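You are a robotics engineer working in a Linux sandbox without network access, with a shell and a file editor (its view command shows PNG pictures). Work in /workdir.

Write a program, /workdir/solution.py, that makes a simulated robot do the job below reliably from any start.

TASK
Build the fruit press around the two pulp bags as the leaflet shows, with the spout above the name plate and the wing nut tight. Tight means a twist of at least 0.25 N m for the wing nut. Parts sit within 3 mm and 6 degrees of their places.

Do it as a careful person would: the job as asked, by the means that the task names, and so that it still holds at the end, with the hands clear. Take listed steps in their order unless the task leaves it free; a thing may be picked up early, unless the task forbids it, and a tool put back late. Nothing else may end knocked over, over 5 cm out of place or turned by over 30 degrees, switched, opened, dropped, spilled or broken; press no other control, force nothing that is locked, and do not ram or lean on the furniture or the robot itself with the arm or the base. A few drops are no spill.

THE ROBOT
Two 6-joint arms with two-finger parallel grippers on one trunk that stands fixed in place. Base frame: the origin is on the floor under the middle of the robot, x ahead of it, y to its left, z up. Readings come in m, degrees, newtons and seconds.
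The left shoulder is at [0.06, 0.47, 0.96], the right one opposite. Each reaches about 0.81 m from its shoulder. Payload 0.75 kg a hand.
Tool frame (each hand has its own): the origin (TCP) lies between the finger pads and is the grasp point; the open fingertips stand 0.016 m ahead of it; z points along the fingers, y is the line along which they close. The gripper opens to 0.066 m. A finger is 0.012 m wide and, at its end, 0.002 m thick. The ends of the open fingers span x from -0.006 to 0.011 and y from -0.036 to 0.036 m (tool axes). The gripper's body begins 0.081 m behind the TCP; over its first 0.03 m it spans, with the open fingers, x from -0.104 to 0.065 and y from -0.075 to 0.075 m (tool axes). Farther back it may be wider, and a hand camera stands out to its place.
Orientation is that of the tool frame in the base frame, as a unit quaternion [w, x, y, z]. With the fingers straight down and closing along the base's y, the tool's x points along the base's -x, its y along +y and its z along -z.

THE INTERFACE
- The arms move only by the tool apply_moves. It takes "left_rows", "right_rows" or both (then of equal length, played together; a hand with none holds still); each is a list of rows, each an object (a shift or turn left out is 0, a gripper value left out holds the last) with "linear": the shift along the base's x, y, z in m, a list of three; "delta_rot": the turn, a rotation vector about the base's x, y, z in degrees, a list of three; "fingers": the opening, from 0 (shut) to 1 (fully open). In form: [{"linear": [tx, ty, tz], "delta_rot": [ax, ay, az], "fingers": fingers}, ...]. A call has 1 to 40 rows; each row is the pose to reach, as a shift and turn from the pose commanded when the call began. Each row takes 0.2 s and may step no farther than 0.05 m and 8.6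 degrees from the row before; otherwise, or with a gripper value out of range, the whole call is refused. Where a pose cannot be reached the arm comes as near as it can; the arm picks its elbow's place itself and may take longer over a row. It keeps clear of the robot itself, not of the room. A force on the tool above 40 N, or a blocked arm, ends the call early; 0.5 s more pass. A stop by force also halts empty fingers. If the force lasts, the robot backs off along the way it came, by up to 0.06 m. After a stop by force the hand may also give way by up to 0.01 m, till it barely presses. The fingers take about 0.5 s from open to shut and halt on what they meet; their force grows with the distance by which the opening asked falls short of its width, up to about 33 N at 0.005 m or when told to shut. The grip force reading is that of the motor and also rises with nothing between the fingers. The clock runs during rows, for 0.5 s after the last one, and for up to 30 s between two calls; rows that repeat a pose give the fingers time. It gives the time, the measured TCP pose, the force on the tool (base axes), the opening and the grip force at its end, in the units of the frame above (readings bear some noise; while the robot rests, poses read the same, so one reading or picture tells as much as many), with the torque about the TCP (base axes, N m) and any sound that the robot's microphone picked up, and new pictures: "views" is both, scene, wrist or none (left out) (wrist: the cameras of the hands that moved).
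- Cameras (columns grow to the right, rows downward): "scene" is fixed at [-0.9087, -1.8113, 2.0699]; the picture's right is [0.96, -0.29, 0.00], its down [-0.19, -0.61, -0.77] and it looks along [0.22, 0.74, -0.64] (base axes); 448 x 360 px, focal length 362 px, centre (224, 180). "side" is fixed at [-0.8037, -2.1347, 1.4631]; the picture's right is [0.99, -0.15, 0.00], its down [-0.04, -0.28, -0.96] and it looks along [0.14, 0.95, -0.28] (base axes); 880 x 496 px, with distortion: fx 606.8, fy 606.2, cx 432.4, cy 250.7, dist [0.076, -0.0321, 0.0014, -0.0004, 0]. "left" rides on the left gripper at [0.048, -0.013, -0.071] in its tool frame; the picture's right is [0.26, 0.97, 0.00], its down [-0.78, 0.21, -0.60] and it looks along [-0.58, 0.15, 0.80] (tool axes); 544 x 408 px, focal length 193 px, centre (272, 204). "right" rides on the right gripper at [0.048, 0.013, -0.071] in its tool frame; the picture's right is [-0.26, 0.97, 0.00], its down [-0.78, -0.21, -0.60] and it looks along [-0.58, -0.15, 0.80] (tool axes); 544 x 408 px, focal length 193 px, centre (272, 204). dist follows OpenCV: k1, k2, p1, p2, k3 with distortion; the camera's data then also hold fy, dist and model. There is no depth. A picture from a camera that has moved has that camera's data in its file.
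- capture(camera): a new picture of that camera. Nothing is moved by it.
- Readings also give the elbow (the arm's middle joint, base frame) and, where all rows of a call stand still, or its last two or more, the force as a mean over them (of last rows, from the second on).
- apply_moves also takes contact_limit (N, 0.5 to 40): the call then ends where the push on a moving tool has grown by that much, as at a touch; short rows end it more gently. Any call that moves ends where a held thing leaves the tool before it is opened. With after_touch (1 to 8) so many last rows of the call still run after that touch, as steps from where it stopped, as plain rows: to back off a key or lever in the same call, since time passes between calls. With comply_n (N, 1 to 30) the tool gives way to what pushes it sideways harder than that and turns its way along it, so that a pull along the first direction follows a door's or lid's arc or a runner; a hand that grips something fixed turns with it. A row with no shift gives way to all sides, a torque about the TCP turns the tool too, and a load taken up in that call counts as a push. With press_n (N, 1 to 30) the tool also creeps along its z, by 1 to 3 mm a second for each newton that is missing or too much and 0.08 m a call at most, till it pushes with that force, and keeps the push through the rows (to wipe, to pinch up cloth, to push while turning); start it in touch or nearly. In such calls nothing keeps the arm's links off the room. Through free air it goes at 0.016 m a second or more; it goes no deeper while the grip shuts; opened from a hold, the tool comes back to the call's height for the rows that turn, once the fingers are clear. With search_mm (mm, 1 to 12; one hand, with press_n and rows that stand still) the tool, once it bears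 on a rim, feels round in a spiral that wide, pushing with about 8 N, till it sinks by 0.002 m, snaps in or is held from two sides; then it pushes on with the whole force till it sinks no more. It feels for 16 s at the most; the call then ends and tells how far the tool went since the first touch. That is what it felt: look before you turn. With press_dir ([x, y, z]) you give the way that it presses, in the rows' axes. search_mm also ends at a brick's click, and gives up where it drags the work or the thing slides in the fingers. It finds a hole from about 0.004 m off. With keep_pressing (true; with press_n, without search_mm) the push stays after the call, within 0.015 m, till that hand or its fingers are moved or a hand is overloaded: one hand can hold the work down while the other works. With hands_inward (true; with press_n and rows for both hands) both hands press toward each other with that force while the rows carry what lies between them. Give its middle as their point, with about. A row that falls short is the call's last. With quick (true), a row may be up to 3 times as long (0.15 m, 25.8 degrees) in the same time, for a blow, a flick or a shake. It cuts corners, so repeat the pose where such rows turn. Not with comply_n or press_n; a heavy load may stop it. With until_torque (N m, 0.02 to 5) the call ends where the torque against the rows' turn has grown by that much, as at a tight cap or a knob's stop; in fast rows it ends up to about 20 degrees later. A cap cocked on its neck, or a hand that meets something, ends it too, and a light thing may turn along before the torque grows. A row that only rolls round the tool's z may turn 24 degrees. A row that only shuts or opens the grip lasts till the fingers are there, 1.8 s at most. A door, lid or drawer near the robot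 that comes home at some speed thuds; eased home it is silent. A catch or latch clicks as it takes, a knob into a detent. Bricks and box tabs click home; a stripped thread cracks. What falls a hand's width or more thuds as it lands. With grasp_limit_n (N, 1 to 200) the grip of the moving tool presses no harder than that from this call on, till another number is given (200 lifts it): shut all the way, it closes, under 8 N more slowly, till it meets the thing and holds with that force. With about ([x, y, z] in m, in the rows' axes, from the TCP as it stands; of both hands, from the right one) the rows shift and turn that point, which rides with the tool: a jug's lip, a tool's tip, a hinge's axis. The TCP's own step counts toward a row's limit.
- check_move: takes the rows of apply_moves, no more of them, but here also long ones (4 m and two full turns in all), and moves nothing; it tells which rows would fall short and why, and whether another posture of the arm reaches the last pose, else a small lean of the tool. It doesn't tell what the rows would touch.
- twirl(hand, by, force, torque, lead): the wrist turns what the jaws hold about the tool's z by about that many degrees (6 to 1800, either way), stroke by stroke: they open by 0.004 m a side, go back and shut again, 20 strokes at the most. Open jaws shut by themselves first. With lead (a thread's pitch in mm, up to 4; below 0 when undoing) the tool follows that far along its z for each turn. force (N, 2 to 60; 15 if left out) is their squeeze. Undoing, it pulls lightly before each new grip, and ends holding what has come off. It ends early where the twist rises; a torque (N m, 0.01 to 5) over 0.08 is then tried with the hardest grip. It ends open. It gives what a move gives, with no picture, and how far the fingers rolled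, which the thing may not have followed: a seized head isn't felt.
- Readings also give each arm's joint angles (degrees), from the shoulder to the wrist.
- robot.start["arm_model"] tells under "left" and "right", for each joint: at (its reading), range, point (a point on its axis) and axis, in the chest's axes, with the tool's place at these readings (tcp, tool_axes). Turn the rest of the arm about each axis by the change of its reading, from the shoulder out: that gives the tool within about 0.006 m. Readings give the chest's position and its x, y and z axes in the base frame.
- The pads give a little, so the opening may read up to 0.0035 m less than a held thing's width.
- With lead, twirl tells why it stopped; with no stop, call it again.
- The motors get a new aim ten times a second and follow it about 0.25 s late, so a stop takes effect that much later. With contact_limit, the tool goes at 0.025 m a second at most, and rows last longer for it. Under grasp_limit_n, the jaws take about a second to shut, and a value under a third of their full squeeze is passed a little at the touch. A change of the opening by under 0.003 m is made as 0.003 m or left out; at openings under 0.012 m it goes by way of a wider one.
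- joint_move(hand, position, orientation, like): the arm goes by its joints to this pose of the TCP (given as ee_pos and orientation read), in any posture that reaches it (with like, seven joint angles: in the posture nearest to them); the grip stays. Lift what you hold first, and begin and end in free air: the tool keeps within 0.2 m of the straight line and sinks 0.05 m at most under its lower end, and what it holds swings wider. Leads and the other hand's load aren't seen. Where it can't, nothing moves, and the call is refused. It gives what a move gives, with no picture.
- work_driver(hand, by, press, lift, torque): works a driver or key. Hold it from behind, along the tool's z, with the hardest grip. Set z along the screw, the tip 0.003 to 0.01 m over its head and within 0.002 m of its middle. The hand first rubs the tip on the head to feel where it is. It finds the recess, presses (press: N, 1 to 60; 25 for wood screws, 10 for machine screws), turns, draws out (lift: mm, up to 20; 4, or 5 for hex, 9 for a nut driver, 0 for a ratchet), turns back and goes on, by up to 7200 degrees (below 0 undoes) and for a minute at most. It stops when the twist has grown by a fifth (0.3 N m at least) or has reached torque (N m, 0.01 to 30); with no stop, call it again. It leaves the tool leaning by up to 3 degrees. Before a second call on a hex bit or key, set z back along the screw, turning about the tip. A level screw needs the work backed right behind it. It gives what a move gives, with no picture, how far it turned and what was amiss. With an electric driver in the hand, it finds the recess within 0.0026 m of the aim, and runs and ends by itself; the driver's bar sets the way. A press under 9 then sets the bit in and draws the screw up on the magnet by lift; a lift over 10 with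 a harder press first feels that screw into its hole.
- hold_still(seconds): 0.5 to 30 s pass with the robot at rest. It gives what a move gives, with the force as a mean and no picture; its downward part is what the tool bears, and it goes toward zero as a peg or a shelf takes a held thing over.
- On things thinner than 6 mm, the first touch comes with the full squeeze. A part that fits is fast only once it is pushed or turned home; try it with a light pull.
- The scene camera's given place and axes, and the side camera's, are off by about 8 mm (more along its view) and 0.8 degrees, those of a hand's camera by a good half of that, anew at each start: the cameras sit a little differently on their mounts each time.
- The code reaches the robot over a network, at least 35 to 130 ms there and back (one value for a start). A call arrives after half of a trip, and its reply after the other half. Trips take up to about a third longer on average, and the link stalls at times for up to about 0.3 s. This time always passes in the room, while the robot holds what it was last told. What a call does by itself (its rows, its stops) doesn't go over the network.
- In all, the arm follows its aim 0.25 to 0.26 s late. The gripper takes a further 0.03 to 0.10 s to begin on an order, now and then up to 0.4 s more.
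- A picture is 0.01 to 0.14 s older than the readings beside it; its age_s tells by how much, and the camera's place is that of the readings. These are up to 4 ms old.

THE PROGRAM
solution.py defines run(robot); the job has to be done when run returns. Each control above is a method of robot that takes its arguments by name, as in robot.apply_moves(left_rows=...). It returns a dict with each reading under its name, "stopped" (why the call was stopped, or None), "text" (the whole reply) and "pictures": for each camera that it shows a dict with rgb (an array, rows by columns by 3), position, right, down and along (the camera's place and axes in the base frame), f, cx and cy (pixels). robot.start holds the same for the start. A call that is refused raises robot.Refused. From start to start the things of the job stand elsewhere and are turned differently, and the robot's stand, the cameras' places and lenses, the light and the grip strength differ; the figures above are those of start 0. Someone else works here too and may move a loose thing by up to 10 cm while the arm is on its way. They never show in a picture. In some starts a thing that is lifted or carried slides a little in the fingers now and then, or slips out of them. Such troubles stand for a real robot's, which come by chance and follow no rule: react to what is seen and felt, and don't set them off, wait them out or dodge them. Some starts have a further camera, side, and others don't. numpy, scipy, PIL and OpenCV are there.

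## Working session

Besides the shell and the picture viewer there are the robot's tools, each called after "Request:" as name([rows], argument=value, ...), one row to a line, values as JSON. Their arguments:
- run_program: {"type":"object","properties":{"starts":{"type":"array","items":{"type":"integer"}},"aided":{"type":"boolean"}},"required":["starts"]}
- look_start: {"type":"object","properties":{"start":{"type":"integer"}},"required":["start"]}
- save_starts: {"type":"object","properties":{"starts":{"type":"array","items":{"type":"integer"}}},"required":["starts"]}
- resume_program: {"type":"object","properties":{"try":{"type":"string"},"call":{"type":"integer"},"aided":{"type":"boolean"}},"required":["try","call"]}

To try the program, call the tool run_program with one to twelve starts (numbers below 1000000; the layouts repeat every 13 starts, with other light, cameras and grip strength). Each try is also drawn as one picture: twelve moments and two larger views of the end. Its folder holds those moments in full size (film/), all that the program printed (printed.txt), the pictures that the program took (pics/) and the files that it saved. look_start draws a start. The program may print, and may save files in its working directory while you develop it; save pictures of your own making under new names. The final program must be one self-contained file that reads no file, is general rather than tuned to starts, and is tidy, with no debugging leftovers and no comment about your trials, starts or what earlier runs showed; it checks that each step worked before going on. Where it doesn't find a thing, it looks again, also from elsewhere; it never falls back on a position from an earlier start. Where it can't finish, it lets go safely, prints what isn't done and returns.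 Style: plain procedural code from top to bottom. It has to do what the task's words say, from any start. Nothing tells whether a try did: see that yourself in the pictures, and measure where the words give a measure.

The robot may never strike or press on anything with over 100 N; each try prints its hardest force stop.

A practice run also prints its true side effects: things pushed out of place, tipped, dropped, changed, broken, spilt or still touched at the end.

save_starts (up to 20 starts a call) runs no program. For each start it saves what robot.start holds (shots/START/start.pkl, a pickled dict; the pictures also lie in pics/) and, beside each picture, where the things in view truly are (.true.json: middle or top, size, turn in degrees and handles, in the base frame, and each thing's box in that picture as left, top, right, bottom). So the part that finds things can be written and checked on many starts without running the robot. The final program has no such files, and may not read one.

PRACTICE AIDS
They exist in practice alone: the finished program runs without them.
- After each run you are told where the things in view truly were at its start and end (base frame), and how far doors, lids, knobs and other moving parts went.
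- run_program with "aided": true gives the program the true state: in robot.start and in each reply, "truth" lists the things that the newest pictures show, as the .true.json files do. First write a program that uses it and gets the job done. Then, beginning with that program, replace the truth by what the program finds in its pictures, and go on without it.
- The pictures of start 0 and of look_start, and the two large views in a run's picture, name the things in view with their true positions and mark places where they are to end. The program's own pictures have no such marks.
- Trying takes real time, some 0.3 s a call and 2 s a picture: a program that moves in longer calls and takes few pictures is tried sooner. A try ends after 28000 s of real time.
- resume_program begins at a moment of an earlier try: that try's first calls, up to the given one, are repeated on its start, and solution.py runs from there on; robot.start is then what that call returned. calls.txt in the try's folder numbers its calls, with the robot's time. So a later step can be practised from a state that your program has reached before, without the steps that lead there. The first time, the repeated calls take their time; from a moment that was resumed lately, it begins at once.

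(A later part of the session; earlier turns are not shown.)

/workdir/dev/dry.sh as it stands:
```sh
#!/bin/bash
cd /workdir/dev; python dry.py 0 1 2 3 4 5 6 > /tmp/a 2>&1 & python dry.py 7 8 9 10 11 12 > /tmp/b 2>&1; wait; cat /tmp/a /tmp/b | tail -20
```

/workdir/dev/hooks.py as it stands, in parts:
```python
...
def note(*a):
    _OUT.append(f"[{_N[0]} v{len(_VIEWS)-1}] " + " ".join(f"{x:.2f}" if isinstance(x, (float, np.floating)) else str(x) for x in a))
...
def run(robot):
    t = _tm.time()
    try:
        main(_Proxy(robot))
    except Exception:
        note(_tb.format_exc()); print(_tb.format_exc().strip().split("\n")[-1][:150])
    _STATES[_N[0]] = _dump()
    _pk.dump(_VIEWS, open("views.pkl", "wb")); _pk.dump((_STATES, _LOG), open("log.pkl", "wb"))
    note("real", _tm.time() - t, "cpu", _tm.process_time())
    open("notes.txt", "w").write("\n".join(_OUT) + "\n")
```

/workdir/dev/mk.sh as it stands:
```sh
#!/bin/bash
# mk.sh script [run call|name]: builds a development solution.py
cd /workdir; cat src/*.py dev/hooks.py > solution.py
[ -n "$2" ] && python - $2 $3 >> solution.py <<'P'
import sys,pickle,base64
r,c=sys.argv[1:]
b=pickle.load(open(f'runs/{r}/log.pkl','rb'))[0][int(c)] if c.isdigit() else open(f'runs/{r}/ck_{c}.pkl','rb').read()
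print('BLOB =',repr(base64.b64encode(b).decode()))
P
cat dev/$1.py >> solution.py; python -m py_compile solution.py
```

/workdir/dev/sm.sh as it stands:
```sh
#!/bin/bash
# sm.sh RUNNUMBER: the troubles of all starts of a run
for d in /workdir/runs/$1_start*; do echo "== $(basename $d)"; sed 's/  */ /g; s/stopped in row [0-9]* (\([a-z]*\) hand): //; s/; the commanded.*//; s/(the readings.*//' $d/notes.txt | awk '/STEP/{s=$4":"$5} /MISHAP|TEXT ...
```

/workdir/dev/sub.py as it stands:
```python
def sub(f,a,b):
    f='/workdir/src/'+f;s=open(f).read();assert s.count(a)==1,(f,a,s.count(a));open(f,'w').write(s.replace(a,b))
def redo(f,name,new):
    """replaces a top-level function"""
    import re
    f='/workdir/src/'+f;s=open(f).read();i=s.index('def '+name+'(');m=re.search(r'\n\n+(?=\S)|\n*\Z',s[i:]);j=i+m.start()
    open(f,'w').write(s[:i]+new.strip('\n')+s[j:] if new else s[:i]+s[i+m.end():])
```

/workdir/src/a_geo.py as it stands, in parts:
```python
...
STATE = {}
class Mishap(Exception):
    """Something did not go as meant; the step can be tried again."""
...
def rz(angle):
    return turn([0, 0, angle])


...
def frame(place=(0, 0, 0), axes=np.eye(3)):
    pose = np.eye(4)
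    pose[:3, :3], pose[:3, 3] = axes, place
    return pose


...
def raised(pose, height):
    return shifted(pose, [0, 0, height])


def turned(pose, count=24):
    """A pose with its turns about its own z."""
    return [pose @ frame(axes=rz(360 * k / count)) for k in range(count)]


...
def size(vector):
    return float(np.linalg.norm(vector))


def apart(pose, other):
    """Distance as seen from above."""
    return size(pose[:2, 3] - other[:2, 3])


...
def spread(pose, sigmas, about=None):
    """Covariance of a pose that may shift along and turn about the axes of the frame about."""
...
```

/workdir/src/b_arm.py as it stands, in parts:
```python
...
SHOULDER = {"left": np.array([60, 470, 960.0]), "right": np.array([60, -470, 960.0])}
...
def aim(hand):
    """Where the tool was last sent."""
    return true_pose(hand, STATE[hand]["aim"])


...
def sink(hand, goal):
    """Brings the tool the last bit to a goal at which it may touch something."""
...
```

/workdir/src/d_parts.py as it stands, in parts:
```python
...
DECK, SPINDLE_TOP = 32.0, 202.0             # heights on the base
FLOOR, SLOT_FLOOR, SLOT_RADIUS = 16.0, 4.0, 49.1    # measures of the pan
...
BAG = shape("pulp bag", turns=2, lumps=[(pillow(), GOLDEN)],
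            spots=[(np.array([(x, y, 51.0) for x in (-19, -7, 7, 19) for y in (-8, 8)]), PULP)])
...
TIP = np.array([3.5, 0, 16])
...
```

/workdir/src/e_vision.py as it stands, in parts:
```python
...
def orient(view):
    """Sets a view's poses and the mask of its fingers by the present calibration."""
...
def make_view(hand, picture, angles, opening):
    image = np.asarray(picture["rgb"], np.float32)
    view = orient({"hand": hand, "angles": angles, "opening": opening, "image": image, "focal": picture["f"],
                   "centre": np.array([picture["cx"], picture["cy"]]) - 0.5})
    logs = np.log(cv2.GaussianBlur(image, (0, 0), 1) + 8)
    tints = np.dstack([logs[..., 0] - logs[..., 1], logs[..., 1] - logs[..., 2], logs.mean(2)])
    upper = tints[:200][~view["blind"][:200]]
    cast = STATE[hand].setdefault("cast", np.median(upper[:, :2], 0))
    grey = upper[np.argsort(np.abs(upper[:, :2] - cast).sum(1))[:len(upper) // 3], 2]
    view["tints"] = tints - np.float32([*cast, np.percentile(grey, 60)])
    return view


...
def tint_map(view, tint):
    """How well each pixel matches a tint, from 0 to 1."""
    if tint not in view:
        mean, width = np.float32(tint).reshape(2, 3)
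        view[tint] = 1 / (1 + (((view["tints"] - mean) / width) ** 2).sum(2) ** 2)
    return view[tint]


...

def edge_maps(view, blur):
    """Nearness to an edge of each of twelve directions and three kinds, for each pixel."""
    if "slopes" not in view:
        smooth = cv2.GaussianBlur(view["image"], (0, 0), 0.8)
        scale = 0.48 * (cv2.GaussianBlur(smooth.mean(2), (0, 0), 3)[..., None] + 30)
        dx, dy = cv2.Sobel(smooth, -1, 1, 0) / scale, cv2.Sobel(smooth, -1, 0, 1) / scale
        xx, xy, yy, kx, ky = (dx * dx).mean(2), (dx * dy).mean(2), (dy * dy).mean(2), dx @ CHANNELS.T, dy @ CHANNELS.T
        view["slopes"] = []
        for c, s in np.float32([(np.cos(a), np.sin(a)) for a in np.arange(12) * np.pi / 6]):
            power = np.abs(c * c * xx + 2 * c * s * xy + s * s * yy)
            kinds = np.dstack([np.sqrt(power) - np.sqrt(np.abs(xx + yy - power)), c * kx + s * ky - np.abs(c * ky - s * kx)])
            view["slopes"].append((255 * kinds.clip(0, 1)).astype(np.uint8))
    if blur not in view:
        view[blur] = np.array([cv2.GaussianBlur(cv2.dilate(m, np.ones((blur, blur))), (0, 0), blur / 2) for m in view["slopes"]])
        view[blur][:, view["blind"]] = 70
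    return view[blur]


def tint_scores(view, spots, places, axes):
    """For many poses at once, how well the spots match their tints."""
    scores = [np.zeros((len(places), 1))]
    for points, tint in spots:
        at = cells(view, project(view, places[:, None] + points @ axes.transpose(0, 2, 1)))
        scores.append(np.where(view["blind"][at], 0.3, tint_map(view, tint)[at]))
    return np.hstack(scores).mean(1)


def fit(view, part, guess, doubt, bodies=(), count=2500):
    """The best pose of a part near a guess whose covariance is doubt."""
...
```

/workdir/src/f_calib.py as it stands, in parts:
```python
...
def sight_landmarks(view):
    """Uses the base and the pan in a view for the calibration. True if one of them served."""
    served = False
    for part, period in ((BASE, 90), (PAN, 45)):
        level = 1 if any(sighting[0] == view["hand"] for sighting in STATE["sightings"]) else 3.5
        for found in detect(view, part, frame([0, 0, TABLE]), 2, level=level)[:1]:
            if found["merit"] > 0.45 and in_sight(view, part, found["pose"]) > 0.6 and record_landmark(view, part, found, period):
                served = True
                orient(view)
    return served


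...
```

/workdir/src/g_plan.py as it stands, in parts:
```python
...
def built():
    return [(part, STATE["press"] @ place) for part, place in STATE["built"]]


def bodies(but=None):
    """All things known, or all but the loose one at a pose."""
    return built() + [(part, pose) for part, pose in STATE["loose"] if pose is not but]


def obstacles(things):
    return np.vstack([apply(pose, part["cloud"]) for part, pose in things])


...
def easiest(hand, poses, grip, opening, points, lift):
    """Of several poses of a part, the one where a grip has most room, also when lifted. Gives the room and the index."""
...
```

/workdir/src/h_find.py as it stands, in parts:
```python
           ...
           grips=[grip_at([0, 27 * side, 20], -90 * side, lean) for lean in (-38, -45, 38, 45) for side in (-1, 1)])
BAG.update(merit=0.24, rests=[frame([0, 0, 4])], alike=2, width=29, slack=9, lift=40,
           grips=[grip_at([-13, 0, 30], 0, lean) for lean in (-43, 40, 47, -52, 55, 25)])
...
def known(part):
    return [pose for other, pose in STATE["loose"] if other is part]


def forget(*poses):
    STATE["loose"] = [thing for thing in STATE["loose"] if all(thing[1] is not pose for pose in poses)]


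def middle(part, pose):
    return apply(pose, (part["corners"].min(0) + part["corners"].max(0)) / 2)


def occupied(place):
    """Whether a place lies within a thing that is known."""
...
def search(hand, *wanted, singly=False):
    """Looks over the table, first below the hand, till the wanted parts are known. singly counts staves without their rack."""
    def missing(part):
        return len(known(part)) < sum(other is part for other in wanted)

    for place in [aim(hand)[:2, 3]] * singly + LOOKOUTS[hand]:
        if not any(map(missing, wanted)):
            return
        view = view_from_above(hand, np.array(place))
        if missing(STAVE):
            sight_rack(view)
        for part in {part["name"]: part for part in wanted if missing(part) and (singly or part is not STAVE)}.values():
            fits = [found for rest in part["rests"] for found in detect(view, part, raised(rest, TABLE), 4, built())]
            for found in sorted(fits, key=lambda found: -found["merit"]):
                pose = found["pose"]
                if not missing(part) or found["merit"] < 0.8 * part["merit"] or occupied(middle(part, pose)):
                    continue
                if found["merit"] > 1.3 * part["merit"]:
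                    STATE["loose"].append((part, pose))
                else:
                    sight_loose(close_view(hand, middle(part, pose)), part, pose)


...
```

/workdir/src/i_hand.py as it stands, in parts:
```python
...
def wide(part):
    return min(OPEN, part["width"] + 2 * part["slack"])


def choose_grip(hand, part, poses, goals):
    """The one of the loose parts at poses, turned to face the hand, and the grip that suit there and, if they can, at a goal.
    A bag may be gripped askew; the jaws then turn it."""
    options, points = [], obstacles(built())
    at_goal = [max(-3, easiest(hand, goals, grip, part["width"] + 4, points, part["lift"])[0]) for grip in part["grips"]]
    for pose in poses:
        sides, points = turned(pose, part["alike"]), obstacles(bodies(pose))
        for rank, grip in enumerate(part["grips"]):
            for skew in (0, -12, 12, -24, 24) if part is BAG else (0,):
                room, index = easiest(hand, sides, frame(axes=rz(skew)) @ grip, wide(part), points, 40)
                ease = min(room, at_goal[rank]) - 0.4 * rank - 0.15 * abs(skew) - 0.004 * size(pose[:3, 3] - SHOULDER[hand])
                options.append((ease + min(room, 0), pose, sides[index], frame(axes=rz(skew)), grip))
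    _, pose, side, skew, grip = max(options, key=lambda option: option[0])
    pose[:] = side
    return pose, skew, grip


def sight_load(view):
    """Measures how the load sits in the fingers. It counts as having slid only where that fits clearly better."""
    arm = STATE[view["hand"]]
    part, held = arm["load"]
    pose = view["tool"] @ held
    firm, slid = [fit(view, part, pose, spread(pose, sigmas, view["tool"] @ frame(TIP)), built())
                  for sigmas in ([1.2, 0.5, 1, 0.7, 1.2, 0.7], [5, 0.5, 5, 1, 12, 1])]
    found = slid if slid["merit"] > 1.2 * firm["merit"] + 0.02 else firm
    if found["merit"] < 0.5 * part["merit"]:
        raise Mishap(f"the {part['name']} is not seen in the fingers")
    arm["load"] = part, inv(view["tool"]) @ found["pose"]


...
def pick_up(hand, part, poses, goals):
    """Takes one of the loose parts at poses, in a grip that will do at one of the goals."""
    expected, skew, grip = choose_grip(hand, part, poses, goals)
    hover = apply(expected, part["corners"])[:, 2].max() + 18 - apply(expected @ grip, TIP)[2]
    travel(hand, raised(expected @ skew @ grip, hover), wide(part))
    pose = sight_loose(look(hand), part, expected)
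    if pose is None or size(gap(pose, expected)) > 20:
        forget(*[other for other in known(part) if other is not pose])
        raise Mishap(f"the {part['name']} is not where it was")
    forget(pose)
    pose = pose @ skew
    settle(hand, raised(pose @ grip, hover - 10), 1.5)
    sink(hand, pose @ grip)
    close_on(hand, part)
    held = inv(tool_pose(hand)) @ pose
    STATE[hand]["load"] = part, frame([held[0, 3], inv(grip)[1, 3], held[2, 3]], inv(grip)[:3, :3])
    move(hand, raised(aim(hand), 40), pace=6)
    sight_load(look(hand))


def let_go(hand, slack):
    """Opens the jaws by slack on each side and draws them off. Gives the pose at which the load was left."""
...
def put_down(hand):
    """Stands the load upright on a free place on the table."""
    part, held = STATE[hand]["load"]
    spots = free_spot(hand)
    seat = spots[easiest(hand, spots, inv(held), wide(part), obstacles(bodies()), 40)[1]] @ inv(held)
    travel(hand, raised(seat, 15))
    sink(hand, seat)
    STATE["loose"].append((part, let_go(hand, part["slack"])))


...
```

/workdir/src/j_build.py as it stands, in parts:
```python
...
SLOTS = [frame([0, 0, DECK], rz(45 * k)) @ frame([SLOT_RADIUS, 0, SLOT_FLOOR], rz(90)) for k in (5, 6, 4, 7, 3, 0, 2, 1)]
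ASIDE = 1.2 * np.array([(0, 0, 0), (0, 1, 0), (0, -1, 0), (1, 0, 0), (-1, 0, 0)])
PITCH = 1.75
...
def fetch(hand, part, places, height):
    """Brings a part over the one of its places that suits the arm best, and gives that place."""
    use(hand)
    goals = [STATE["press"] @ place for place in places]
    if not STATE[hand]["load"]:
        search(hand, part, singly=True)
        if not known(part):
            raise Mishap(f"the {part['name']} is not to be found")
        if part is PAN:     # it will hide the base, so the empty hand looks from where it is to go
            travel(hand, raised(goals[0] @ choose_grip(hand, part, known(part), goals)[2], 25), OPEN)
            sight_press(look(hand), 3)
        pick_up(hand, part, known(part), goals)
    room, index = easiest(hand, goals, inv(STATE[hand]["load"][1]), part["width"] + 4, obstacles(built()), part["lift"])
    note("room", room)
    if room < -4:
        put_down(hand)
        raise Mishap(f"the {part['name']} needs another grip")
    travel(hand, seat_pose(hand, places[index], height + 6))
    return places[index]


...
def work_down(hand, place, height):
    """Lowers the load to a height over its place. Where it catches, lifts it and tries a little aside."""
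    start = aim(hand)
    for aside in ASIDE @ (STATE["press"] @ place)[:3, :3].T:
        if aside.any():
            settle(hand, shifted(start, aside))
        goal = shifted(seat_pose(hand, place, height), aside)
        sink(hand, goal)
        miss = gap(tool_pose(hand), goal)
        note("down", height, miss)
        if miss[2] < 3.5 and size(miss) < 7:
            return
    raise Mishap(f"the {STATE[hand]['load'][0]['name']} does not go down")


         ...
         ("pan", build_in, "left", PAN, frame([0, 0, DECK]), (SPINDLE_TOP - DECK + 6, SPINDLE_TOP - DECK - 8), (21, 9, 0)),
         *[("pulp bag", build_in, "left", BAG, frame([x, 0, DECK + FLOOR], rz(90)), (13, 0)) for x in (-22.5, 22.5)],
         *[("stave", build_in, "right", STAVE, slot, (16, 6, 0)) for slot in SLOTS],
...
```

```bash
cd /workdir/dev; python - <<'E'
from sub import *
# memory
sub('e_vision.py','''"centre": np.array([picture["cx"], picture["cy"]]) - 0.5})''','''"centre": np.array([picture["cx"], picture["cy"]]) - 0.5, "maps": {}})''')
sub('e_vision.py','''    if tint not in view:
        mean, width = np.float32(tint).reshape(2, 3)
        view[tint] = 1 / (1 + (((view["tints"] - mean) / width) ** 2).sum(2) ** 2)
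    return view[tint]''','''    if tint not in view["maps"]:
        mean, width = np.float32(tint).reshape(2, 3)
        view["maps"][tint] = 1 / (1 + (((view["tints"] - mean) / width) ** 2).sum(2) ** 2)
    return view["maps"][tint]''')
s=open('/workdir/src/e_vision.py').read()
i=s.index('def edge_maps');j=s.index('def tint_scores')
b=s[i:j].replace('    if "slopes" not in view:','    maps = view["maps"]\n    if "slopes" not in maps:').replace('view["slopes"]','maps["slopes"]').replace('blur not in view','blur not in maps').replace('view[blur]','maps[blur]')
open('/workdir/src/e_vision.py','w').write(s[:i]+b+s[j:])
sub('f_calib.py','''                orient(view)
    return served''','''                orient(view)
    view["maps"].clear()
    return served''')
# search
sub('h_find.py','''                if not missing(part) or found["merit"] < 0.8 * part["merit"] or occupied(middle(part, pose)):
                    continue
                if found["merit"] > 1.3 * part["merit"]:''','''                if (not missing(part) or found["merit"] < 0.8 * part["merit"] or occupied(middle(part, pose))
                        or apart(pose, frame(SHOULDER[hand])) > 780):
                    continue
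                if found["merit"] > 1.4 * part["merit"] and not singly:''')
sub('h_find.py','BAG.update(merit=0.24','BAG.update(merit=0.28')
redo('i_hand.py','choose_grip','''
def choose_grip(hand, part, poses, goals):
    """The one of the loose parts at poses, turned to face the hand, with the grip and the opening that suit there and,
    if they can, at a goal. A bag may be gripped askew; the jaws then turn it."""
    options, points = [], obstacles(built())
    at_goal = [max(-3, easiest(hand, goals, grip, part["width"] + 4, points, part["lift"])[0]) for grip in part["grips"]]
    manners = [(0, wide(part), 0), (0, part["width"] + 7, 6)] + [(a, wide(part), 0.15 * abs(a)) for a in (-12, 12, -24, 24) if part is BAG]
    for pose in poses:
        sides, points = turned(pose, part["alike"]), obstacles(bodies(pose))
        for rank, grip in enumerate(part["grips"]):
            for skew, opening, drawback in manners:
                room, index = easiest(hand, sides, frame(axes=rz(skew)) @ grip, opening, points, 40)
                ease = min(room, at_goal[rank]) - 0.4 * rank - drawback - 0.004 * size(pose[:3, 3] - SHOULDER[hand])
                if room > -4:
                    options.append((ease + min(room, 0), pose, sides[index], frame(axes=rz(skew)), grip, opening))
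    if not options:
        forget(*poses)
        raise Mishap(f"there is no room to grip the {part['name']}")
    _, pose, side, *how = max(options, key=lambda option: option[0])
    pose[:] = side
    return pose, *how
''')
sub('i_hand.py','expected, skew, grip = choose_grip','expected, skew, grip, opening = choose_grip')
sub('i_hand.py','raised(expected @ skew @ grip, hover), wide(part))','raised(expected @ skew @ grip, hover), opening)')
sub('i_hand.py','''    firm, slid = [fit(view, part, pose, spread(pose, sigmas, view["tool"] @ frame(TIP)), built())
                  for sigmas in ([1.2, 0.5, 1, 0.7, 1.2, 0.7], [5, 0.5, 5, 1, 12, 1])]''','''    play = np.array([0.8, 0.5, 1, 4, 0, 4]) * (part is BAG)
    firm, slid = [fit(view, part, pose, spread(pose, sigmas + play, view["tool"] @ frame(TIP)), built())
                  for sigmas in ([1.2, 0.5, 1, 0.7, 1.2, 0.7], [5, 0.5, 5, 1, 12, 1])]''')
sub('i_hand.py','''    sink(hand, seat)
    STATE["loose"].append((part, let_go(hand, part["slack"])))''','''    sink(hand, seat)
    STATE["brought"] = False
    STATE["loose"].append((part, let_go(hand, part["slack"])))''')
sub('j_build.py','''        pick_up(hand, part, known(part), goals)''','''        in_the_way = [pose for pose in known(part) if apart(pose, STATE["press"]) < 100]
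        pick_up(hand, part, in_the_way or known(part), goals)''')
sub('j_build.py','''ASIDE = 1.2 * np.array([(0, 0, 0), (0, 1, 0), (0, -1, 0), (1, 0, 0), (-1, 0, 0)])''','''ASIDE = 1.2 * np.array([(x, y, 0) for x, y in ((0, 0), (0, 1), (0, -1), (1, 0), (-1, 0), (1, 1), (-1, -1), (1, -1), (-1, 1))])''')
sub('j_build.py','''    start = aim(hand)
    for aside''','''    start, part = aim(hand), STATE[hand]["load"][0]
    for aside''')
sub('j_build.py','''        if miss[2] < 3.5 and size(miss) < 7:
            return
    raise Mishap(f"the {STATE[hand]['load'][0]['name']} does not go down")''','''        if miss[2] < (6 if part is BAG else 3.5) and size(miss) < 7:
            return
    raise Mishap(f"the {part['name']} does not go down")''')
sub('j_build.py','frame([x, 0, DECK + FLOOR], rz(90)), (13, 0))','frame([x, 0, DECK + FLOOR], rz(90)), (13, 0.5))')
E
./dry.sh | cut -c1-170
```

```text
0: s255x2 k270x3 k180x6 k180x2 room 4.9 hoop; clear 12.2 pulp bag; lim 5.9 stave; sing 18.7 pulp bag; step 6.4 pulp bag; t 1255
1: s255x2 k270x6 k270x4 room 4.9 hoop; clear 11.2 stave; lim 5.9 stave; sing 16.0 pulp bag; step 7.1 stave; t 1220
2: s255x2 k270x6 k180x3 room 3.9 stave; clear 9.5 stave; lim 5.9 stave; sing 18.0 stave; step 6.9 stave; t 1177
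3: s240x2 k270x6 k270x2 k180x4 room 3.9 stave; clear 12.1 pulp bag; lim 5.9 stave; sing 15.9 stave; step 6.8 stave; t 1238
4: s255x2 k270x6 k270x2 room 4.9 hoop; clear 5.7 base; lim 5.9 stave; sing 17.0 pulp bag; step 6.6 pulp bag; t 1184
5: k270x6 k270x4 room 4.9 hoop; clear 12.2 pulp bag; lim 5.9 stave; sing 19.0 pulp bag; step 6.7 pulp bag; t 1198
6: s255x2 k270x6 k270x3 room 4.9 hoop; clear 10.6 stave; lim 5.9 stave; sing 16.5 stave; step 6.7 hoop; t 1193
7: k270x6 k270x2 room 4.9 hoop; clear 12.2 pulp bag; lim 5.9 stave; sing 18.4 stave; step 6.7 pulp bag; t 1153
8: s255x2 k270x6 room 4.9 hoop; clear 12.1 pulp bag; lim 5.9 stave; sing 15.9 pulp bag; step 6.8 hoop; t 1139
9: k270x6 k270x5 room 4.9 hoop; clear 7.2 base; lim 5.0 base; sing 15.7 pulp bag; step 6.7 pulp bag; t 1179
10: k270x6 k270x2 room 4.9 hoop; clear 12.2 pulp bag; lim 5.9 stave; sing 17.8 pulp bag; step 6.8 stave; t 1153
11: s215x2 s255x2 k270x6 k180x4 room 3.9 stave; clear 12.1 pulp bag; lim 3.5 pan; sing 16.3 base; step 6.9 pulp bag; t 1243
12: k270x6 k270x2 room 4.9 hoop; clear 11.0 stave; lim 5.9 stave; sing 19.5 stave; step 6.7 hoop; t 1143
```

```bash
cd /workdir; python - <<'E'
s=open('dev/hooks.py').read()
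s=s.replace('note("real", _tm.time() - t, "cpu", _tm.process_time())','import resource\n    note("real", _tm.time() - t, "cpu", _tm.process_time(), "MB", resource.getrusage(resource.RUSAGE_SELF).ru_maxrss // 1024)')
open('dev/hooks.py','w').write(s)
E
dev/mk.sh s5
```

```text
(no output)
```

Request:
run_program(starts=[20,21,22,23,25,27,28,30], aided=true)

```text
start 20: the program ran to its end; ended at 2740 s after 949 calls; force stops 0; side effects: none; picture: runs/032_start20/film.png
truly, at the start (base frame, m): press base middle [0.499, -0.091, 0.851], turned -88.0 degrees; juice pan middle [0.478, 0.117, 0.763], turned -113.0 degrees; pulp bag middle [0.654, 0.278, 0.781], turned 12.0 degrees; pulp bag middle [0.642, 0.336, 0.781], turned 12.0 degrees; basket stave middle [0.588, -0.23, 0.798], turned -79.0 degrees; basket stave middle [0.598, -0.281, 0.798], turned -79.0 degrees; basket stave middle [0.608, -0.332, 0.798], turned -79.0 degrees; basket stave middle [0.618, -0.383, 0.798], turned -79.0 degrees; basket stave middle [0.643, -0.219, 0.798], turned -79.0 degrees; basket stave middle [0.653, -0.27, 0.798], turned -79.0 degrees; basket stave middle [0.663, -0.321, 0.798], turned -79.0 degrees; basket stave middle [0.673, -0.372, 0.798], turned -79.0 degrees; basket hoop middle [0.48, 0.322, 0.758], turned -92.0 degrees; pressing plate middle [0.596, -0.482, 0.765], turned -87.0 degrees; spacer block middle [0.433, -0.218, 0.759], turned -83.0 degrees; spacer block middle [0.442, -0.331, 0.759], turned -101.0 degrees
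truly, at the end (base frame, m): press base middle [0.333, -0.116, 0.851], turned -102.0 degrees; juice pan middle [0.322, -0.113, 0.795], turned -104.0 degrees; pulp bag middle [0.311, -0.109, 0.826], turned -105.0 degrees; pulp bag middle [0.355, -0.12, 0.826], turned -106.0 degrees; basket stave middle [0.308, -0.074, 0.829], turned -149.0 degrees; basket stave middle [0.381, -0.127, 0.829], turned 75.0 degrees; basket stave middle [0.346, -0.069, 0.829], turned 166.0 degrees; basket stave middle [0.375, -0.09, 0.829], turned 121.0 degrees; basket stave middle [0.291, -0.14, 0.829], turned -59.0 degrees; basket stave middle [0.322, -0.163, 0.829], turned -14.0 degrees; basket stave middle [0.286, -0.103, 0.829], turned -104.0 degrees; basket stave middle [0.359, -0.157, 0.829], turned 31.0 degrees; basket hoop middle [0.332, -0.117, 0.866], turned 142.0 degrees; pressing plate middle [0.333, -0.115, 0.868], turned -41.0 degrees; spacer block middle [0.332, -0.115, 0.91], turned -51.0 degrees; spacer block middle [0.333, -0.116, 0.892], turned -69.0 degrees
The press is built and the wing nut is tight.

start 21: the program ran to its end; ended at 2403 s after 867 calls; force stops 0; side effects: none; picture: runs/032_start21/film.png
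truly, at the start (base frame, m): press base middle [0.498, -0.068, 0.851], turned -72.0 degrees; juice pan middle [0.528, 0.125, 0.763], turned -90.0 degrees; pulp bag middle [0.639, 0.257, 0.781], turned 1.0 degrees; pulp bag middle [0.638, 0.317, 0.781], turned 1.0 degrees; basket stave middle [0.575, -0.22, 0.798], turned -85.0 degrees; basket stave middle [0.579, -0.272, 0.798], turned -85.0 degrees; basket stave middle [0.584, -0.324, 0.798], turned -85.0 degrees; basket stave middle [0.588, -0.376, 0.798], turned -85.0 degrees; basket stave middle [0.631, -0.216, 0.798], turned -85.0 degrees; basket stave middle [0.635, -0.267, 0.798], turned -85.0 degrees; basket stave middle [0.639, -0.319, 0.798], turned -85.0 degrees; basket stave middle [0.644, -0.371, 0.798], turned -85.0 degrees; basket hoop middle [0.489, 0.331, 0.758], turned -55.0 degrees; pressing plate middle [0.526, -0.523, 0.765], turned -87.0 degrees; spacer block middle [0.455, -0.228, 0.759], turned -83.0 degrees; spacer block middle [0.488, -0.319, 0.759], turned -84.0 degrees
truly, at the end (base frame, m): press base middle [0.337, -0.119, 0.851], turned -98.0 degrees; juice pan middle [0.326, -0.118, 0.795], turned -99.0 degrees; pulp bag middle [0.313, -0.115, 0.826], turned -98.0 degrees; pulp bag middle [0.357, -0.122, 0.826], turned -100.0 degrees; basket stave middle [0.308, -0.08, 0.829], turned -144.0 degrees; basket stave middle [0.385, -0.127, 0.829], turned 81.0 degrees; basket stave middle [0.345, -0.072, 0.829], turned 171.0 degrees; basket stave middle [0.376, -0.091, 0.829], turned 128.0 degrees; basket stave middle [0.298, -0.149, 0.829], turned -54.0 degrees; basket stave middle [0.33, -0.168, 0.829], turned -9.0 degrees; basket stave middle [0.288, -0.112, 0.829], turned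 -99.0 degrees; basket stave middle [0.366, -0.159, 0.829], turned 36.0 degrees; basket hoop middle [0.337, -0.121, 0.866], turned 146.0 degrees; pressing plate middle [0.337, -0.119, 0.868], turned -21.0 degrees; spacer block middle [0.265, -0.587, 0.759], turned -131.0 degrees; spacer block middle [0.338, -0.119, 0.892], turned -53.0 degrees
Gave up, as the spacer is not to be found. Not done: spacer, washer, wing nut, tightening.

start 22: the program ran to its end; ended at 1890 s after 689 calls; force stops 0; side effects: none; picture: runs/032_start22/film.png
truly, at the start (base frame, m): press base middle [0.554, -0.056, 0.851], turned -85.0 degrees; juice pan middle [0.477, 0.144, 0.763], turned -93.0 degrees; pulp bag middle [0.637, 0.293, 0.781], turned -5.0 degrees; pulp bag middle [0.642, 0.353, 0.781], turned -5.0 degrees; basket stave middle [0.567, -0.237, 0.798], turned -70.0 degrees; basket stave middle [0.585, -0.285, 0.798], turned -70.0 degrees; basket stave middle [0.603, -0.334, 0.798], turned -70.0 degrees; basket stave middle [0.621, -0.383, 0.798], turned -70.0 degrees; basket stave middle [0.619, -0.217, 0.798], turned -70.0 degrees; basket stave middle [0.637, -0.266, 0.798], turned -70.0 degrees; basket stave middle [0.656, -0.314, 0.798], turned -70.0 degrees; basket stave middle [0.674, -0.363, 0.798], turned -70.0 degrees; basket hoop middle [0.461, 0.318, 0.758], turned -108.0 degrees; pressing plate middle [0.683, -0.487, 0.765], turned -108.0 degrees; spacer block middle [0.486, -0.192, 0.759], turned -118.0 degrees; spacer block middle [0.39, -0.223, 0.759], turned -56.0 degrees
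truly, at the end (base frame, m): press base middle [0.329, -0.116, 0.851], turned -102.0 degrees; juice pan middle [0.318, -0.114, 0.795], turned -103.0 degrees; pulp bag middle [0.35, -0.121, 0.826], turned -107.0 degrees; pulp bag middle [0.308, -0.109, 0.826], turned -105.0 degrees; basket stave middle [0.446, -0.181, 0.755], turned 151.0 degrees; basket stave middle [0.371, -0.09, 0.829], turned 122.0 degrees; basket stave middle [0.34, -0.068, 0.829], turned 167.0 degrees; basket stave middle [0.377, -0.127, 0.829], turned 77.0 degrees; basket stave middle [0.282, -0.105, 0.829], turned -103.0 degrees; basket stave middle [0.356, -0.158, 0.829], turned 32.0 degrees; basket stave middle [0.322, -0.148, 0.835], turned -25.0 degrees; basket stave middle [0.303, -0.075, 0.829], turned -148.0 degrees; basket hoop middle [0.461, 0.318, 0.758], turned -108.0 degrees; pressing plate middle [0.683, -0.487, 0.765], turned -108.0 degrees; spacer block middle [0.262, -0.498, 0.759], turned 143.0 degrees; spacer block middle [0.265, -0.32, 0.759], turned -56.0 degrees
Gave up, as there is no room to grip the stave. Not done: stave, stave, hoop, pressing plate, spacer, spacer, washer, wing nut, tightening.

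start 23: the program ran to its end; ended at 2455 s after 876 calls; force stops 0; side effects: none; picture: runs/032_start23/film.png
truly, at the start (base frame, m): press base middle [0.482, -0.058, 0.851], turned -80.0 degrees; juice pan middle [0.528, 0.125, 0.763], turned -90.0 degrees; pulp bag middle [0.65, 0.254, 0.781], turned 4.0 degrees; pulp bag middle [0.645, 0.314, 0.781], turned 4.0 degrees; basket stave middle [0.571, -0.228, 0.798], turned -97.0 degrees; basket stave middle [0.564, -0.279, 0.798], turned -97.0 degrees; basket stave middle [0.558, -0.331, 0.798], turned -97.0 degrees; basket stave middle [0.552, -0.383, 0.798], turned -97.0 degrees; basket stave middle [0.626, -0.235, 0.798], turned -97.0 degrees; basket stave middle [0.62, -0.286, 0.798], turned -97.0 degrees; basket stave middle [0.614, -0.338, 0.798], turned -97.0 degrees; basket stave middle [0.607, -0.389, 0.798], turned -97.0 degrees; basket hoop middle [0.476, 0.33, 0.758], turned -114.0 degrees; pressing plate middle [0.66, -0.49, 0.765], turned -97.0 degrees; spacer block middle [0.475, -0.229, 0.759], turned -113.0 degrees; spacer block middle [0.4, -0.3, 0.759], turned -92.0 degrees
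truly, at the end (base frame, m): press base middle [0.332, -0.116, 0.851], turned -102.0 degrees; juice pan middle [0.321, -0.114, 0.795], turned -101.0 degrees; pulp bag middle [0.309, -0.111, 0.826], turned -104.0 degrees; pulp bag middle [0.352, -0.12, 0.826], turned -103.0 degrees; basket stave middle [0.305, -0.075, 0.829], turned -146.0 degrees; basket stave middle [0.38, -0.127, 0.829], turned 79.0 degrees; basket stave middle [0.342, -0.068, 0.829], turned 169.0 degrees; basket stave middle [0.373, -0.089, 0.829], turned 124.0 degrees; basket stave middle [0.291, -0.144, 0.829], turned -56.0 degrees; basket stave middle [0.322, -0.164, 0.829], turned -12.0 degrees; basket stave middle [0.284, -0.106, 0.829], turned -101.0 degrees; basket stave middle [0.36, -0.157, 0.829], turned 34.0 degrees; basket hoop middle [0.333, -0.116, 0.866], turned 112.0 degrees; pressing plate middle [0.332, -0.116, 0.868], turned -50.0 degrees; spacer block middle [0.333, -0.117, 0.892], turned -80.0 degrees; spacer block middle [0.332, -0.115, 0.91], turned -74.0 degrees
The press is built and the wing nut is tight.

start 25: the program ran to its end; ended at 2506 s after 895 calls; force stops 0; side effects: none; picture: runs/032_start25/film.png
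truly, at the start (base frame, m): press base middle [0.486, -0.086, 0.851], turned -98.0 degrees; juice pan middle [0.475, 0.121, 0.763], turned -89.0 degrees; pulp bag middle [0.637, 0.3, 0.781], turned -7.0 degrees; pulp bag middle [0.645, 0.36, 0.781], turned -7.0 degrees; basket stave middle [0.578, -0.234, 0.798], turned -88.0 degrees; basket stave middle [0.58, -0.286, 0.798], turned -88.0 degrees; basket stave middle [0.581, -0.338, 0.798], turned -88.0 degrees; basket stave middle [0.583, -0.39, 0.798], turned -88.0 degrees; basket stave middle [0.634, -0.232, 0.798], turned -88.0 degrees; basket stave middle [0.636, -0.284, 0.798], turned -88.0 degrees; basket stave middle [0.637, -0.336, 0.798], turned -88.0 degrees; basket stave middle [0.639, -0.388, 0.798], turned -88.0 degrees; basket hoop middle [0.466, 0.297, 0.758], turned -110.0 degrees; pressing plate middle [0.552, -0.491, 0.765], turned -106.0 degrees; spacer block middle [0.472, -0.232, 0.759], turned -113.0 degrees; spacer block middle [0.507, -0.349, 0.759], turned -86.0 degrees
truly, at the end (base frame, m): press base middle [0.344, -0.116, 0.851], turned -105.0 degrees; juice pan middle [0.333, -0.114, 0.795], turned -105.0 degrees; pulp bag middle [0.364, -0.121, 0.826], turned -106.0 degrees; pulp bag middle [0.322, -0.111, 0.826], turned -103.0 degrees; basket stave middle [0.32, -0.075, 0.829], turned -149.0 degrees; basket stave middle [0.391, -0.129, 0.829], turned 76.0 degrees; basket stave middle [0.356, -0.07, 0.829], turned 165.0 degrees; basket stave middle [0.387, -0.093, 0.829], turned 120.0 degrees; basket stave middle [0.302, -0.141, 0.829], turned -60.0 degrees; basket stave middle [0.331, -0.164, 0.829], turned -15.0 degrees; basket stave middle [0.297, -0.104, 0.829], turned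 -104.0 degrees; basket stave middle [0.369, -0.159, 0.829], turned 30.0 degrees; basket hoop middle [0.344, -0.118, 0.866], turned -80.0 degrees; pressing plate middle [0.344, -0.117, 0.868], turned -48.0 degrees; spacer block middle [0.345, -0.117, 0.892], turned -84.0 degrees; spacer block middle [0.345, -0.117, 0.91], turned -43.0 degrees
The press is built and the wing nut is tight.

start 27: the program ran to its end; ended at 893 s after 331 calls; force stops 0; side effects: none; picture: runs/032_start27/film.png
truly, at the start (base frame, m): press base middle [0.578, -0.07, 0.851], turned -91.0 degrees; juice pan middle [0.482, 0.125, 0.763], turned -85.0 degrees; pulp bag middle [0.646, 0.23, 0.781], turned -3.0 degrees; pulp bag middle [0.649, 0.29, 0.781], turned -3.0 degrees; basket stave middle [0.583, -0.232, 0.798], turned -91.0 degrees; basket stave middle [0.581, -0.284, 0.798], turned -91.0 degrees; basket stave middle [0.58, -0.336, 0.798], turned -91.0 degrees; basket stave middle [0.579, -0.388, 0.798], turned -91.0 degrees; basket stave middle [0.638, -0.233, 0.798], turned -91.0 degrees; basket stave middle [0.637, -0.285, 0.798], turned -91.0 degrees; basket stave middle [0.636, -0.337, 0.798], turned -91.0 degrees; basket stave middle [0.635, -0.389, 0.798], turned -91.0 degrees; basket hoop middle [0.499, 0.311, 0.758], turned -76.0 degrees; pressing plate middle [0.489, -0.489, 0.765], turned -83.0 degrees; spacer block middle [0.369, -0.181, 0.759], turned -90.0 degrees; spacer block middle [0.465, -0.229, 0.759], turned -84.0 degrees
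truly, at the end (base frame, m): press base middle [0.329, -0.119, 0.851], turned -104.0 degrees; juice pan middle [0.482, 0.125, 0.763], turned -85.0 degrees; pulp bag middle [0.646, 0.23, 0.781], turned -3.0 degrees; pulp bag middle [0.649, 0.29, 0.781], turned -3.0 degrees; basket stave middle [0.583, -0.232, 0.798], turned -91.0 degrees; basket stave middle [0.581, -0.284, 0.798], turned -91.0 degrees; basket stave middle [0.58, -0.336, 0.798], turned -91.0 degrees; basket stave middle [0.579, -0.388, 0.798], turned -91.0 degrees; basket stave middle [0.638, -0.233, 0.798], turned -91.0 degrees; basket stave middle [0.637, -0.285, 0.798], turned -91.0 degrees; basket stave middle [0.636, -0.337, 0.798], turned -91.0 degrees; basket stave middle [0.635, -0.389, 0.798], turned -91.0 degrees; basket hoop middle [0.499, 0.311, 0.758], turned -76.0 degrees; pressing plate middle [0.489, -0.489, 0.765], turned -83.0 degrees; spacer block middle [0.271, -0.501, 0.759], turned -137.0 degrees; spacer block middle [0.269, -0.321, 0.759], turned -78.0 degrees
Gave up, as the pan is not where it was. Not done: pan, pulp bag, pulp bag, stave, stave, stave, stave, stave, stave, stave, stave, hoop, pressing plate, spacer, spacer, washer, wing nut, tightening.

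start 28: the program ran to its end; ended at 2830 s after 1022 calls; force stops 0; side effects: none; picture: runs/032_start28/film.png
truly, at the start (base frame, m): press base middle [0.517, -0.158, 0.851], turned -88.0 degrees; juice pan middle [0.503, 0.026, 0.763], turned -85.0 degrees; pulp bag middle [0.661, 0.065, 0.781], turned 2.0 degrees; pulp bag middle [0.66, 0.125, 0.781], turned 2.0 degrees; basket stave middle [0.557, -0.305, 0.798], turned -72.0 degrees; basket stave middle [0.573, -0.354, 0.798], turned -72.0 degrees; basket stave middle [0.589, -0.404, 0.798], turned -72.0 degrees; basket stave middle [0.605, -0.454, 0.798], turned -72.0 degrees; basket stave middle [0.611, -0.288, 0.798], turned -72.0 degrees; basket stave middle [0.626, -0.337, 0.798], turned -72.0 degrees; basket stave middle [0.642, -0.387, 0.798], turned -72.0 degrees; basket stave middle [0.658, -0.437, 0.798], turned -72.0 degrees; basket hoop middle [0.412, 0.208, 0.758], turned -79.0 degrees; pressing plate middle [0.552, -0.591, 0.765], turned -64.0 degrees; spacer block middle [0.459, -0.336, 0.759], turned -87.0 degrees; spacer block middle [0.374, -0.297, 0.759], turned -59.0 degrees
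truly, at the end (base frame, m): press base middle [0.321, -0.132, 0.851], turned -101.0 degrees; juice pan middle [0.31, -0.13, 0.795], turned -102.0 degrees; pulp bag middle [0.3, -0.131, 0.826], turned -106.0 degrees; pulp bag middle [0.343, -0.139, 0.826], turned -111.0 degrees; basket stave middle [0.362, -0.106, 0.829], turned 123.0 degrees; basket stave middle [0.331, -0.084, 0.829], turned 169.0 degrees; basket stave middle [0.369, -0.142, 0.829], turned 78.0 degrees; basket stave middle [0.294, -0.091, 0.829], turned -147.0 degrees; basket stave middle [0.348, -0.173, 0.829], turned 33.0 degrees; basket stave middle [0.273, -0.122, 0.829], turned -102.0 degrees; basket stave middle [0.311, -0.181, 0.829], turned -12.0 degrees; basket stave middle [0.281, -0.159, 0.829], turned -57.0 degrees; basket hoop middle [0.321, -0.133, 0.866], turned -4.0 degrees; pressing plate middle [0.322, -0.131, 0.868], turned 0.0 degrees; spacer block middle [0.322, -0.132, 0.91], turned -59.0 degrees; spacer block middle [0.322, -0.131, 0.892], turned -23.0 degrees
The press is built and the wing nut is tight.

start 30: the program ran to its end; ended at 1178 s after 437 calls; force stops 0; side effects: none; picture: runs/032_start30/film.png
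truly, at the start (base frame, m): press base middle [0.542, -0.063, 0.851], turned -80.0 degrees; juice pan middle [0.505, 0.146, 0.763], turned -90.0 degrees; pulp bag middle [0.65, 0.245, 0.781], turned 0.0 degrees; pulp bag middle [0.65, 0.305, 0.781], turned 0.0 degrees; basket stave middle [0.557, -0.22, 0.798], turned -87.0 degrees; basket stave middle [0.56, -0.272, 0.798], turned -87.0 degrees; basket stave middle [0.563, -0.324, 0.798], turned -87.0 degrees; basket stave middle [0.566, -0.376, 0.798], turned -87.0 degrees; basket stave middle [0.613, -0.217, 0.798], turned -87.0 degrees; basket stave middle [0.616, -0.269, 0.798], turned -87.0 degrees; basket stave middle [0.619, -0.321, 0.798], turned -87.0 degrees; basket stave middle [0.622, -0.373, 0.798], turned -87.0 degrees; basket hoop middle [0.515, 0.334, 0.758], turned -87.0 degrees; pressing plate middle [0.603, -0.534, 0.765], turned -56.0 degrees; spacer block middle [0.473, -0.211, 0.759], turned -102.0 degrees; spacer block middle [0.455, -0.322, 0.759], turned -70.0 degrees
truly, at the end (base frame, m): press base middle [0.327, -0.117, 0.851], turned -104.0 degrees; juice pan middle [0.317, -0.115, 0.795], turned -104.0 degrees; pulp bag middle [0.348, -0.122, 0.826], turned -106.0 degrees; pulp bag middle [0.661, 0.286, 0.769], turned 84.0 degrees; basket stave middle [0.557, -0.22, 0.798], turned -87.0 degrees; basket stave middle [0.56, -0.272, 0.798], turned -87.0 degrees; basket stave middle [0.563, -0.324, 0.798], turned -87.0 degrees; basket stave middle [0.566, -0.376, 0.798], turned -87.0 degrees; basket stave middle [0.613, -0.217, 0.798], turned -87.0 degrees; basket stave middle [0.616, -0.269, 0.798], turned -87.0 degrees; basket stave middle [0.619, -0.321, 0.798], turned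 -87.0 degrees; basket stave middle [0.622, -0.373, 0.798], turned -87.0 degrees; basket hoop middle [0.515, 0.334, 0.758], turned -87.0 degrees; pressing plate middle [0.603, -0.534, 0.765], turned -56.0 degrees; spacer block middle [0.266, -0.496, 0.759], turned -147.0 degrees; spacer block middle [0.455, -0.322, 0.759], turned -70.0 degrees
Gave up, as the pulp bag is not to be found. Not done: pulp bag, stave, stave, stave, stave, stave, stave, stave, stave, hoop, pressing plate, spacer, spacer, washer, wing nut, tightening.
```

```bash
cd /workdir; dev/sm.sh 032; tail -qn1 runs/032_*/notes.txt
```

```text
== 032_start20
1:base [63 v23] MISHAP the spacer is not where it was
== 032_start21
15:spacer [671 v112] MISHAP the fingers missed the spacer
16:spacer [730 v128] MISHAP the spacer is not to be found
16:spacer [757 v140] MISHAP the spacer is not to be found
16:spacer [784 v152] MISHAP the spacer is not to be found
16:spacer [811 v164] MISHAP the spacer is not to be found
16:spacer [838 v176] MISHAP the spacer is not to be found
16:spacer [865 v188] MISHAP the spacer is not to be found
== 032_start22
6:stave [364 v64] TEXT heard: thud
6:stave [364 v64] MISHAP the held thing left the tool
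6:stave [421 v71] MISHAP a place is out of reach
11:stave [642 v105] MISHAP the stave does not sit at its place
11:stave [649 v107] MISHAP the stave is not where it was
11:stave [658 v110] MISHAP there is no room to grip the stave
11:stave [667 v113] MISHAP there is no room to grip the stave
11:stave [676 v116] MISHAP there is no room to grip the stave
11:stave [685 v119] MISHAP there is no room to grip the stave
== 032_start23
== 032_start25
18:wing [711 v114] MISHAP the held thing left the tool
== 032_start27
2:pan [241 v63] MISHAP the pan is not where it was
2:pan [258 v68] MISHAP the pan is not where it was
2:pan [275 v73] MISHAP the pan is not where it was
2:pan [292 v78] MISHAP the pan is not where it was
2:pan [309 v83] MISHAP the pan is not where it was
2:pan [326 v88] MISHAP the pan is not where it was
== 032_start28
4:pulp [311 v58] MISHAP the pulp bag does not sit at its place
4:pulp [349 v65] MISHAP the pulp bag does not sit at its place
17:washer [809 v134] MISHAP the held thing left the tool
== 032_start30
3:pulp [214 v40] MISHAP the held thing left the tool
4:pulp [277 v56] MISHAP the pulp bag is not to be found
4:pulp [310 v69] MISHAP the pulp bag is not to be found
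4:pulp [340 v81] MISHAP the pulp bag is not to be found
4:pulp [373 v94] MISHAP the pulp bag is not to be found
4:pulp [404 v106] MISHAP the pulp bag is not to be found
4:pulp [434 v118] MISHAP the pulp bag is not to be found
[949 v147] real 1929.78 cpu 86.74 MB 346
[867 v188] real 1627.34 cpu 91.62 MB 404
[689 v119] real 1238.30 cpu 73.49 MB 374
[876 v128] real 1832.49 cpu 75.53 MB 362
[895 v136] real 1828.23 cpu 81.75 MB 381
[331 v88] real 571.18 cpu 44.28 MB 347
[1022 v161] real 2073.02 cpu 93.76 MB 404
[437 v118] real 709.34 cpu 52.94 MB 356
```

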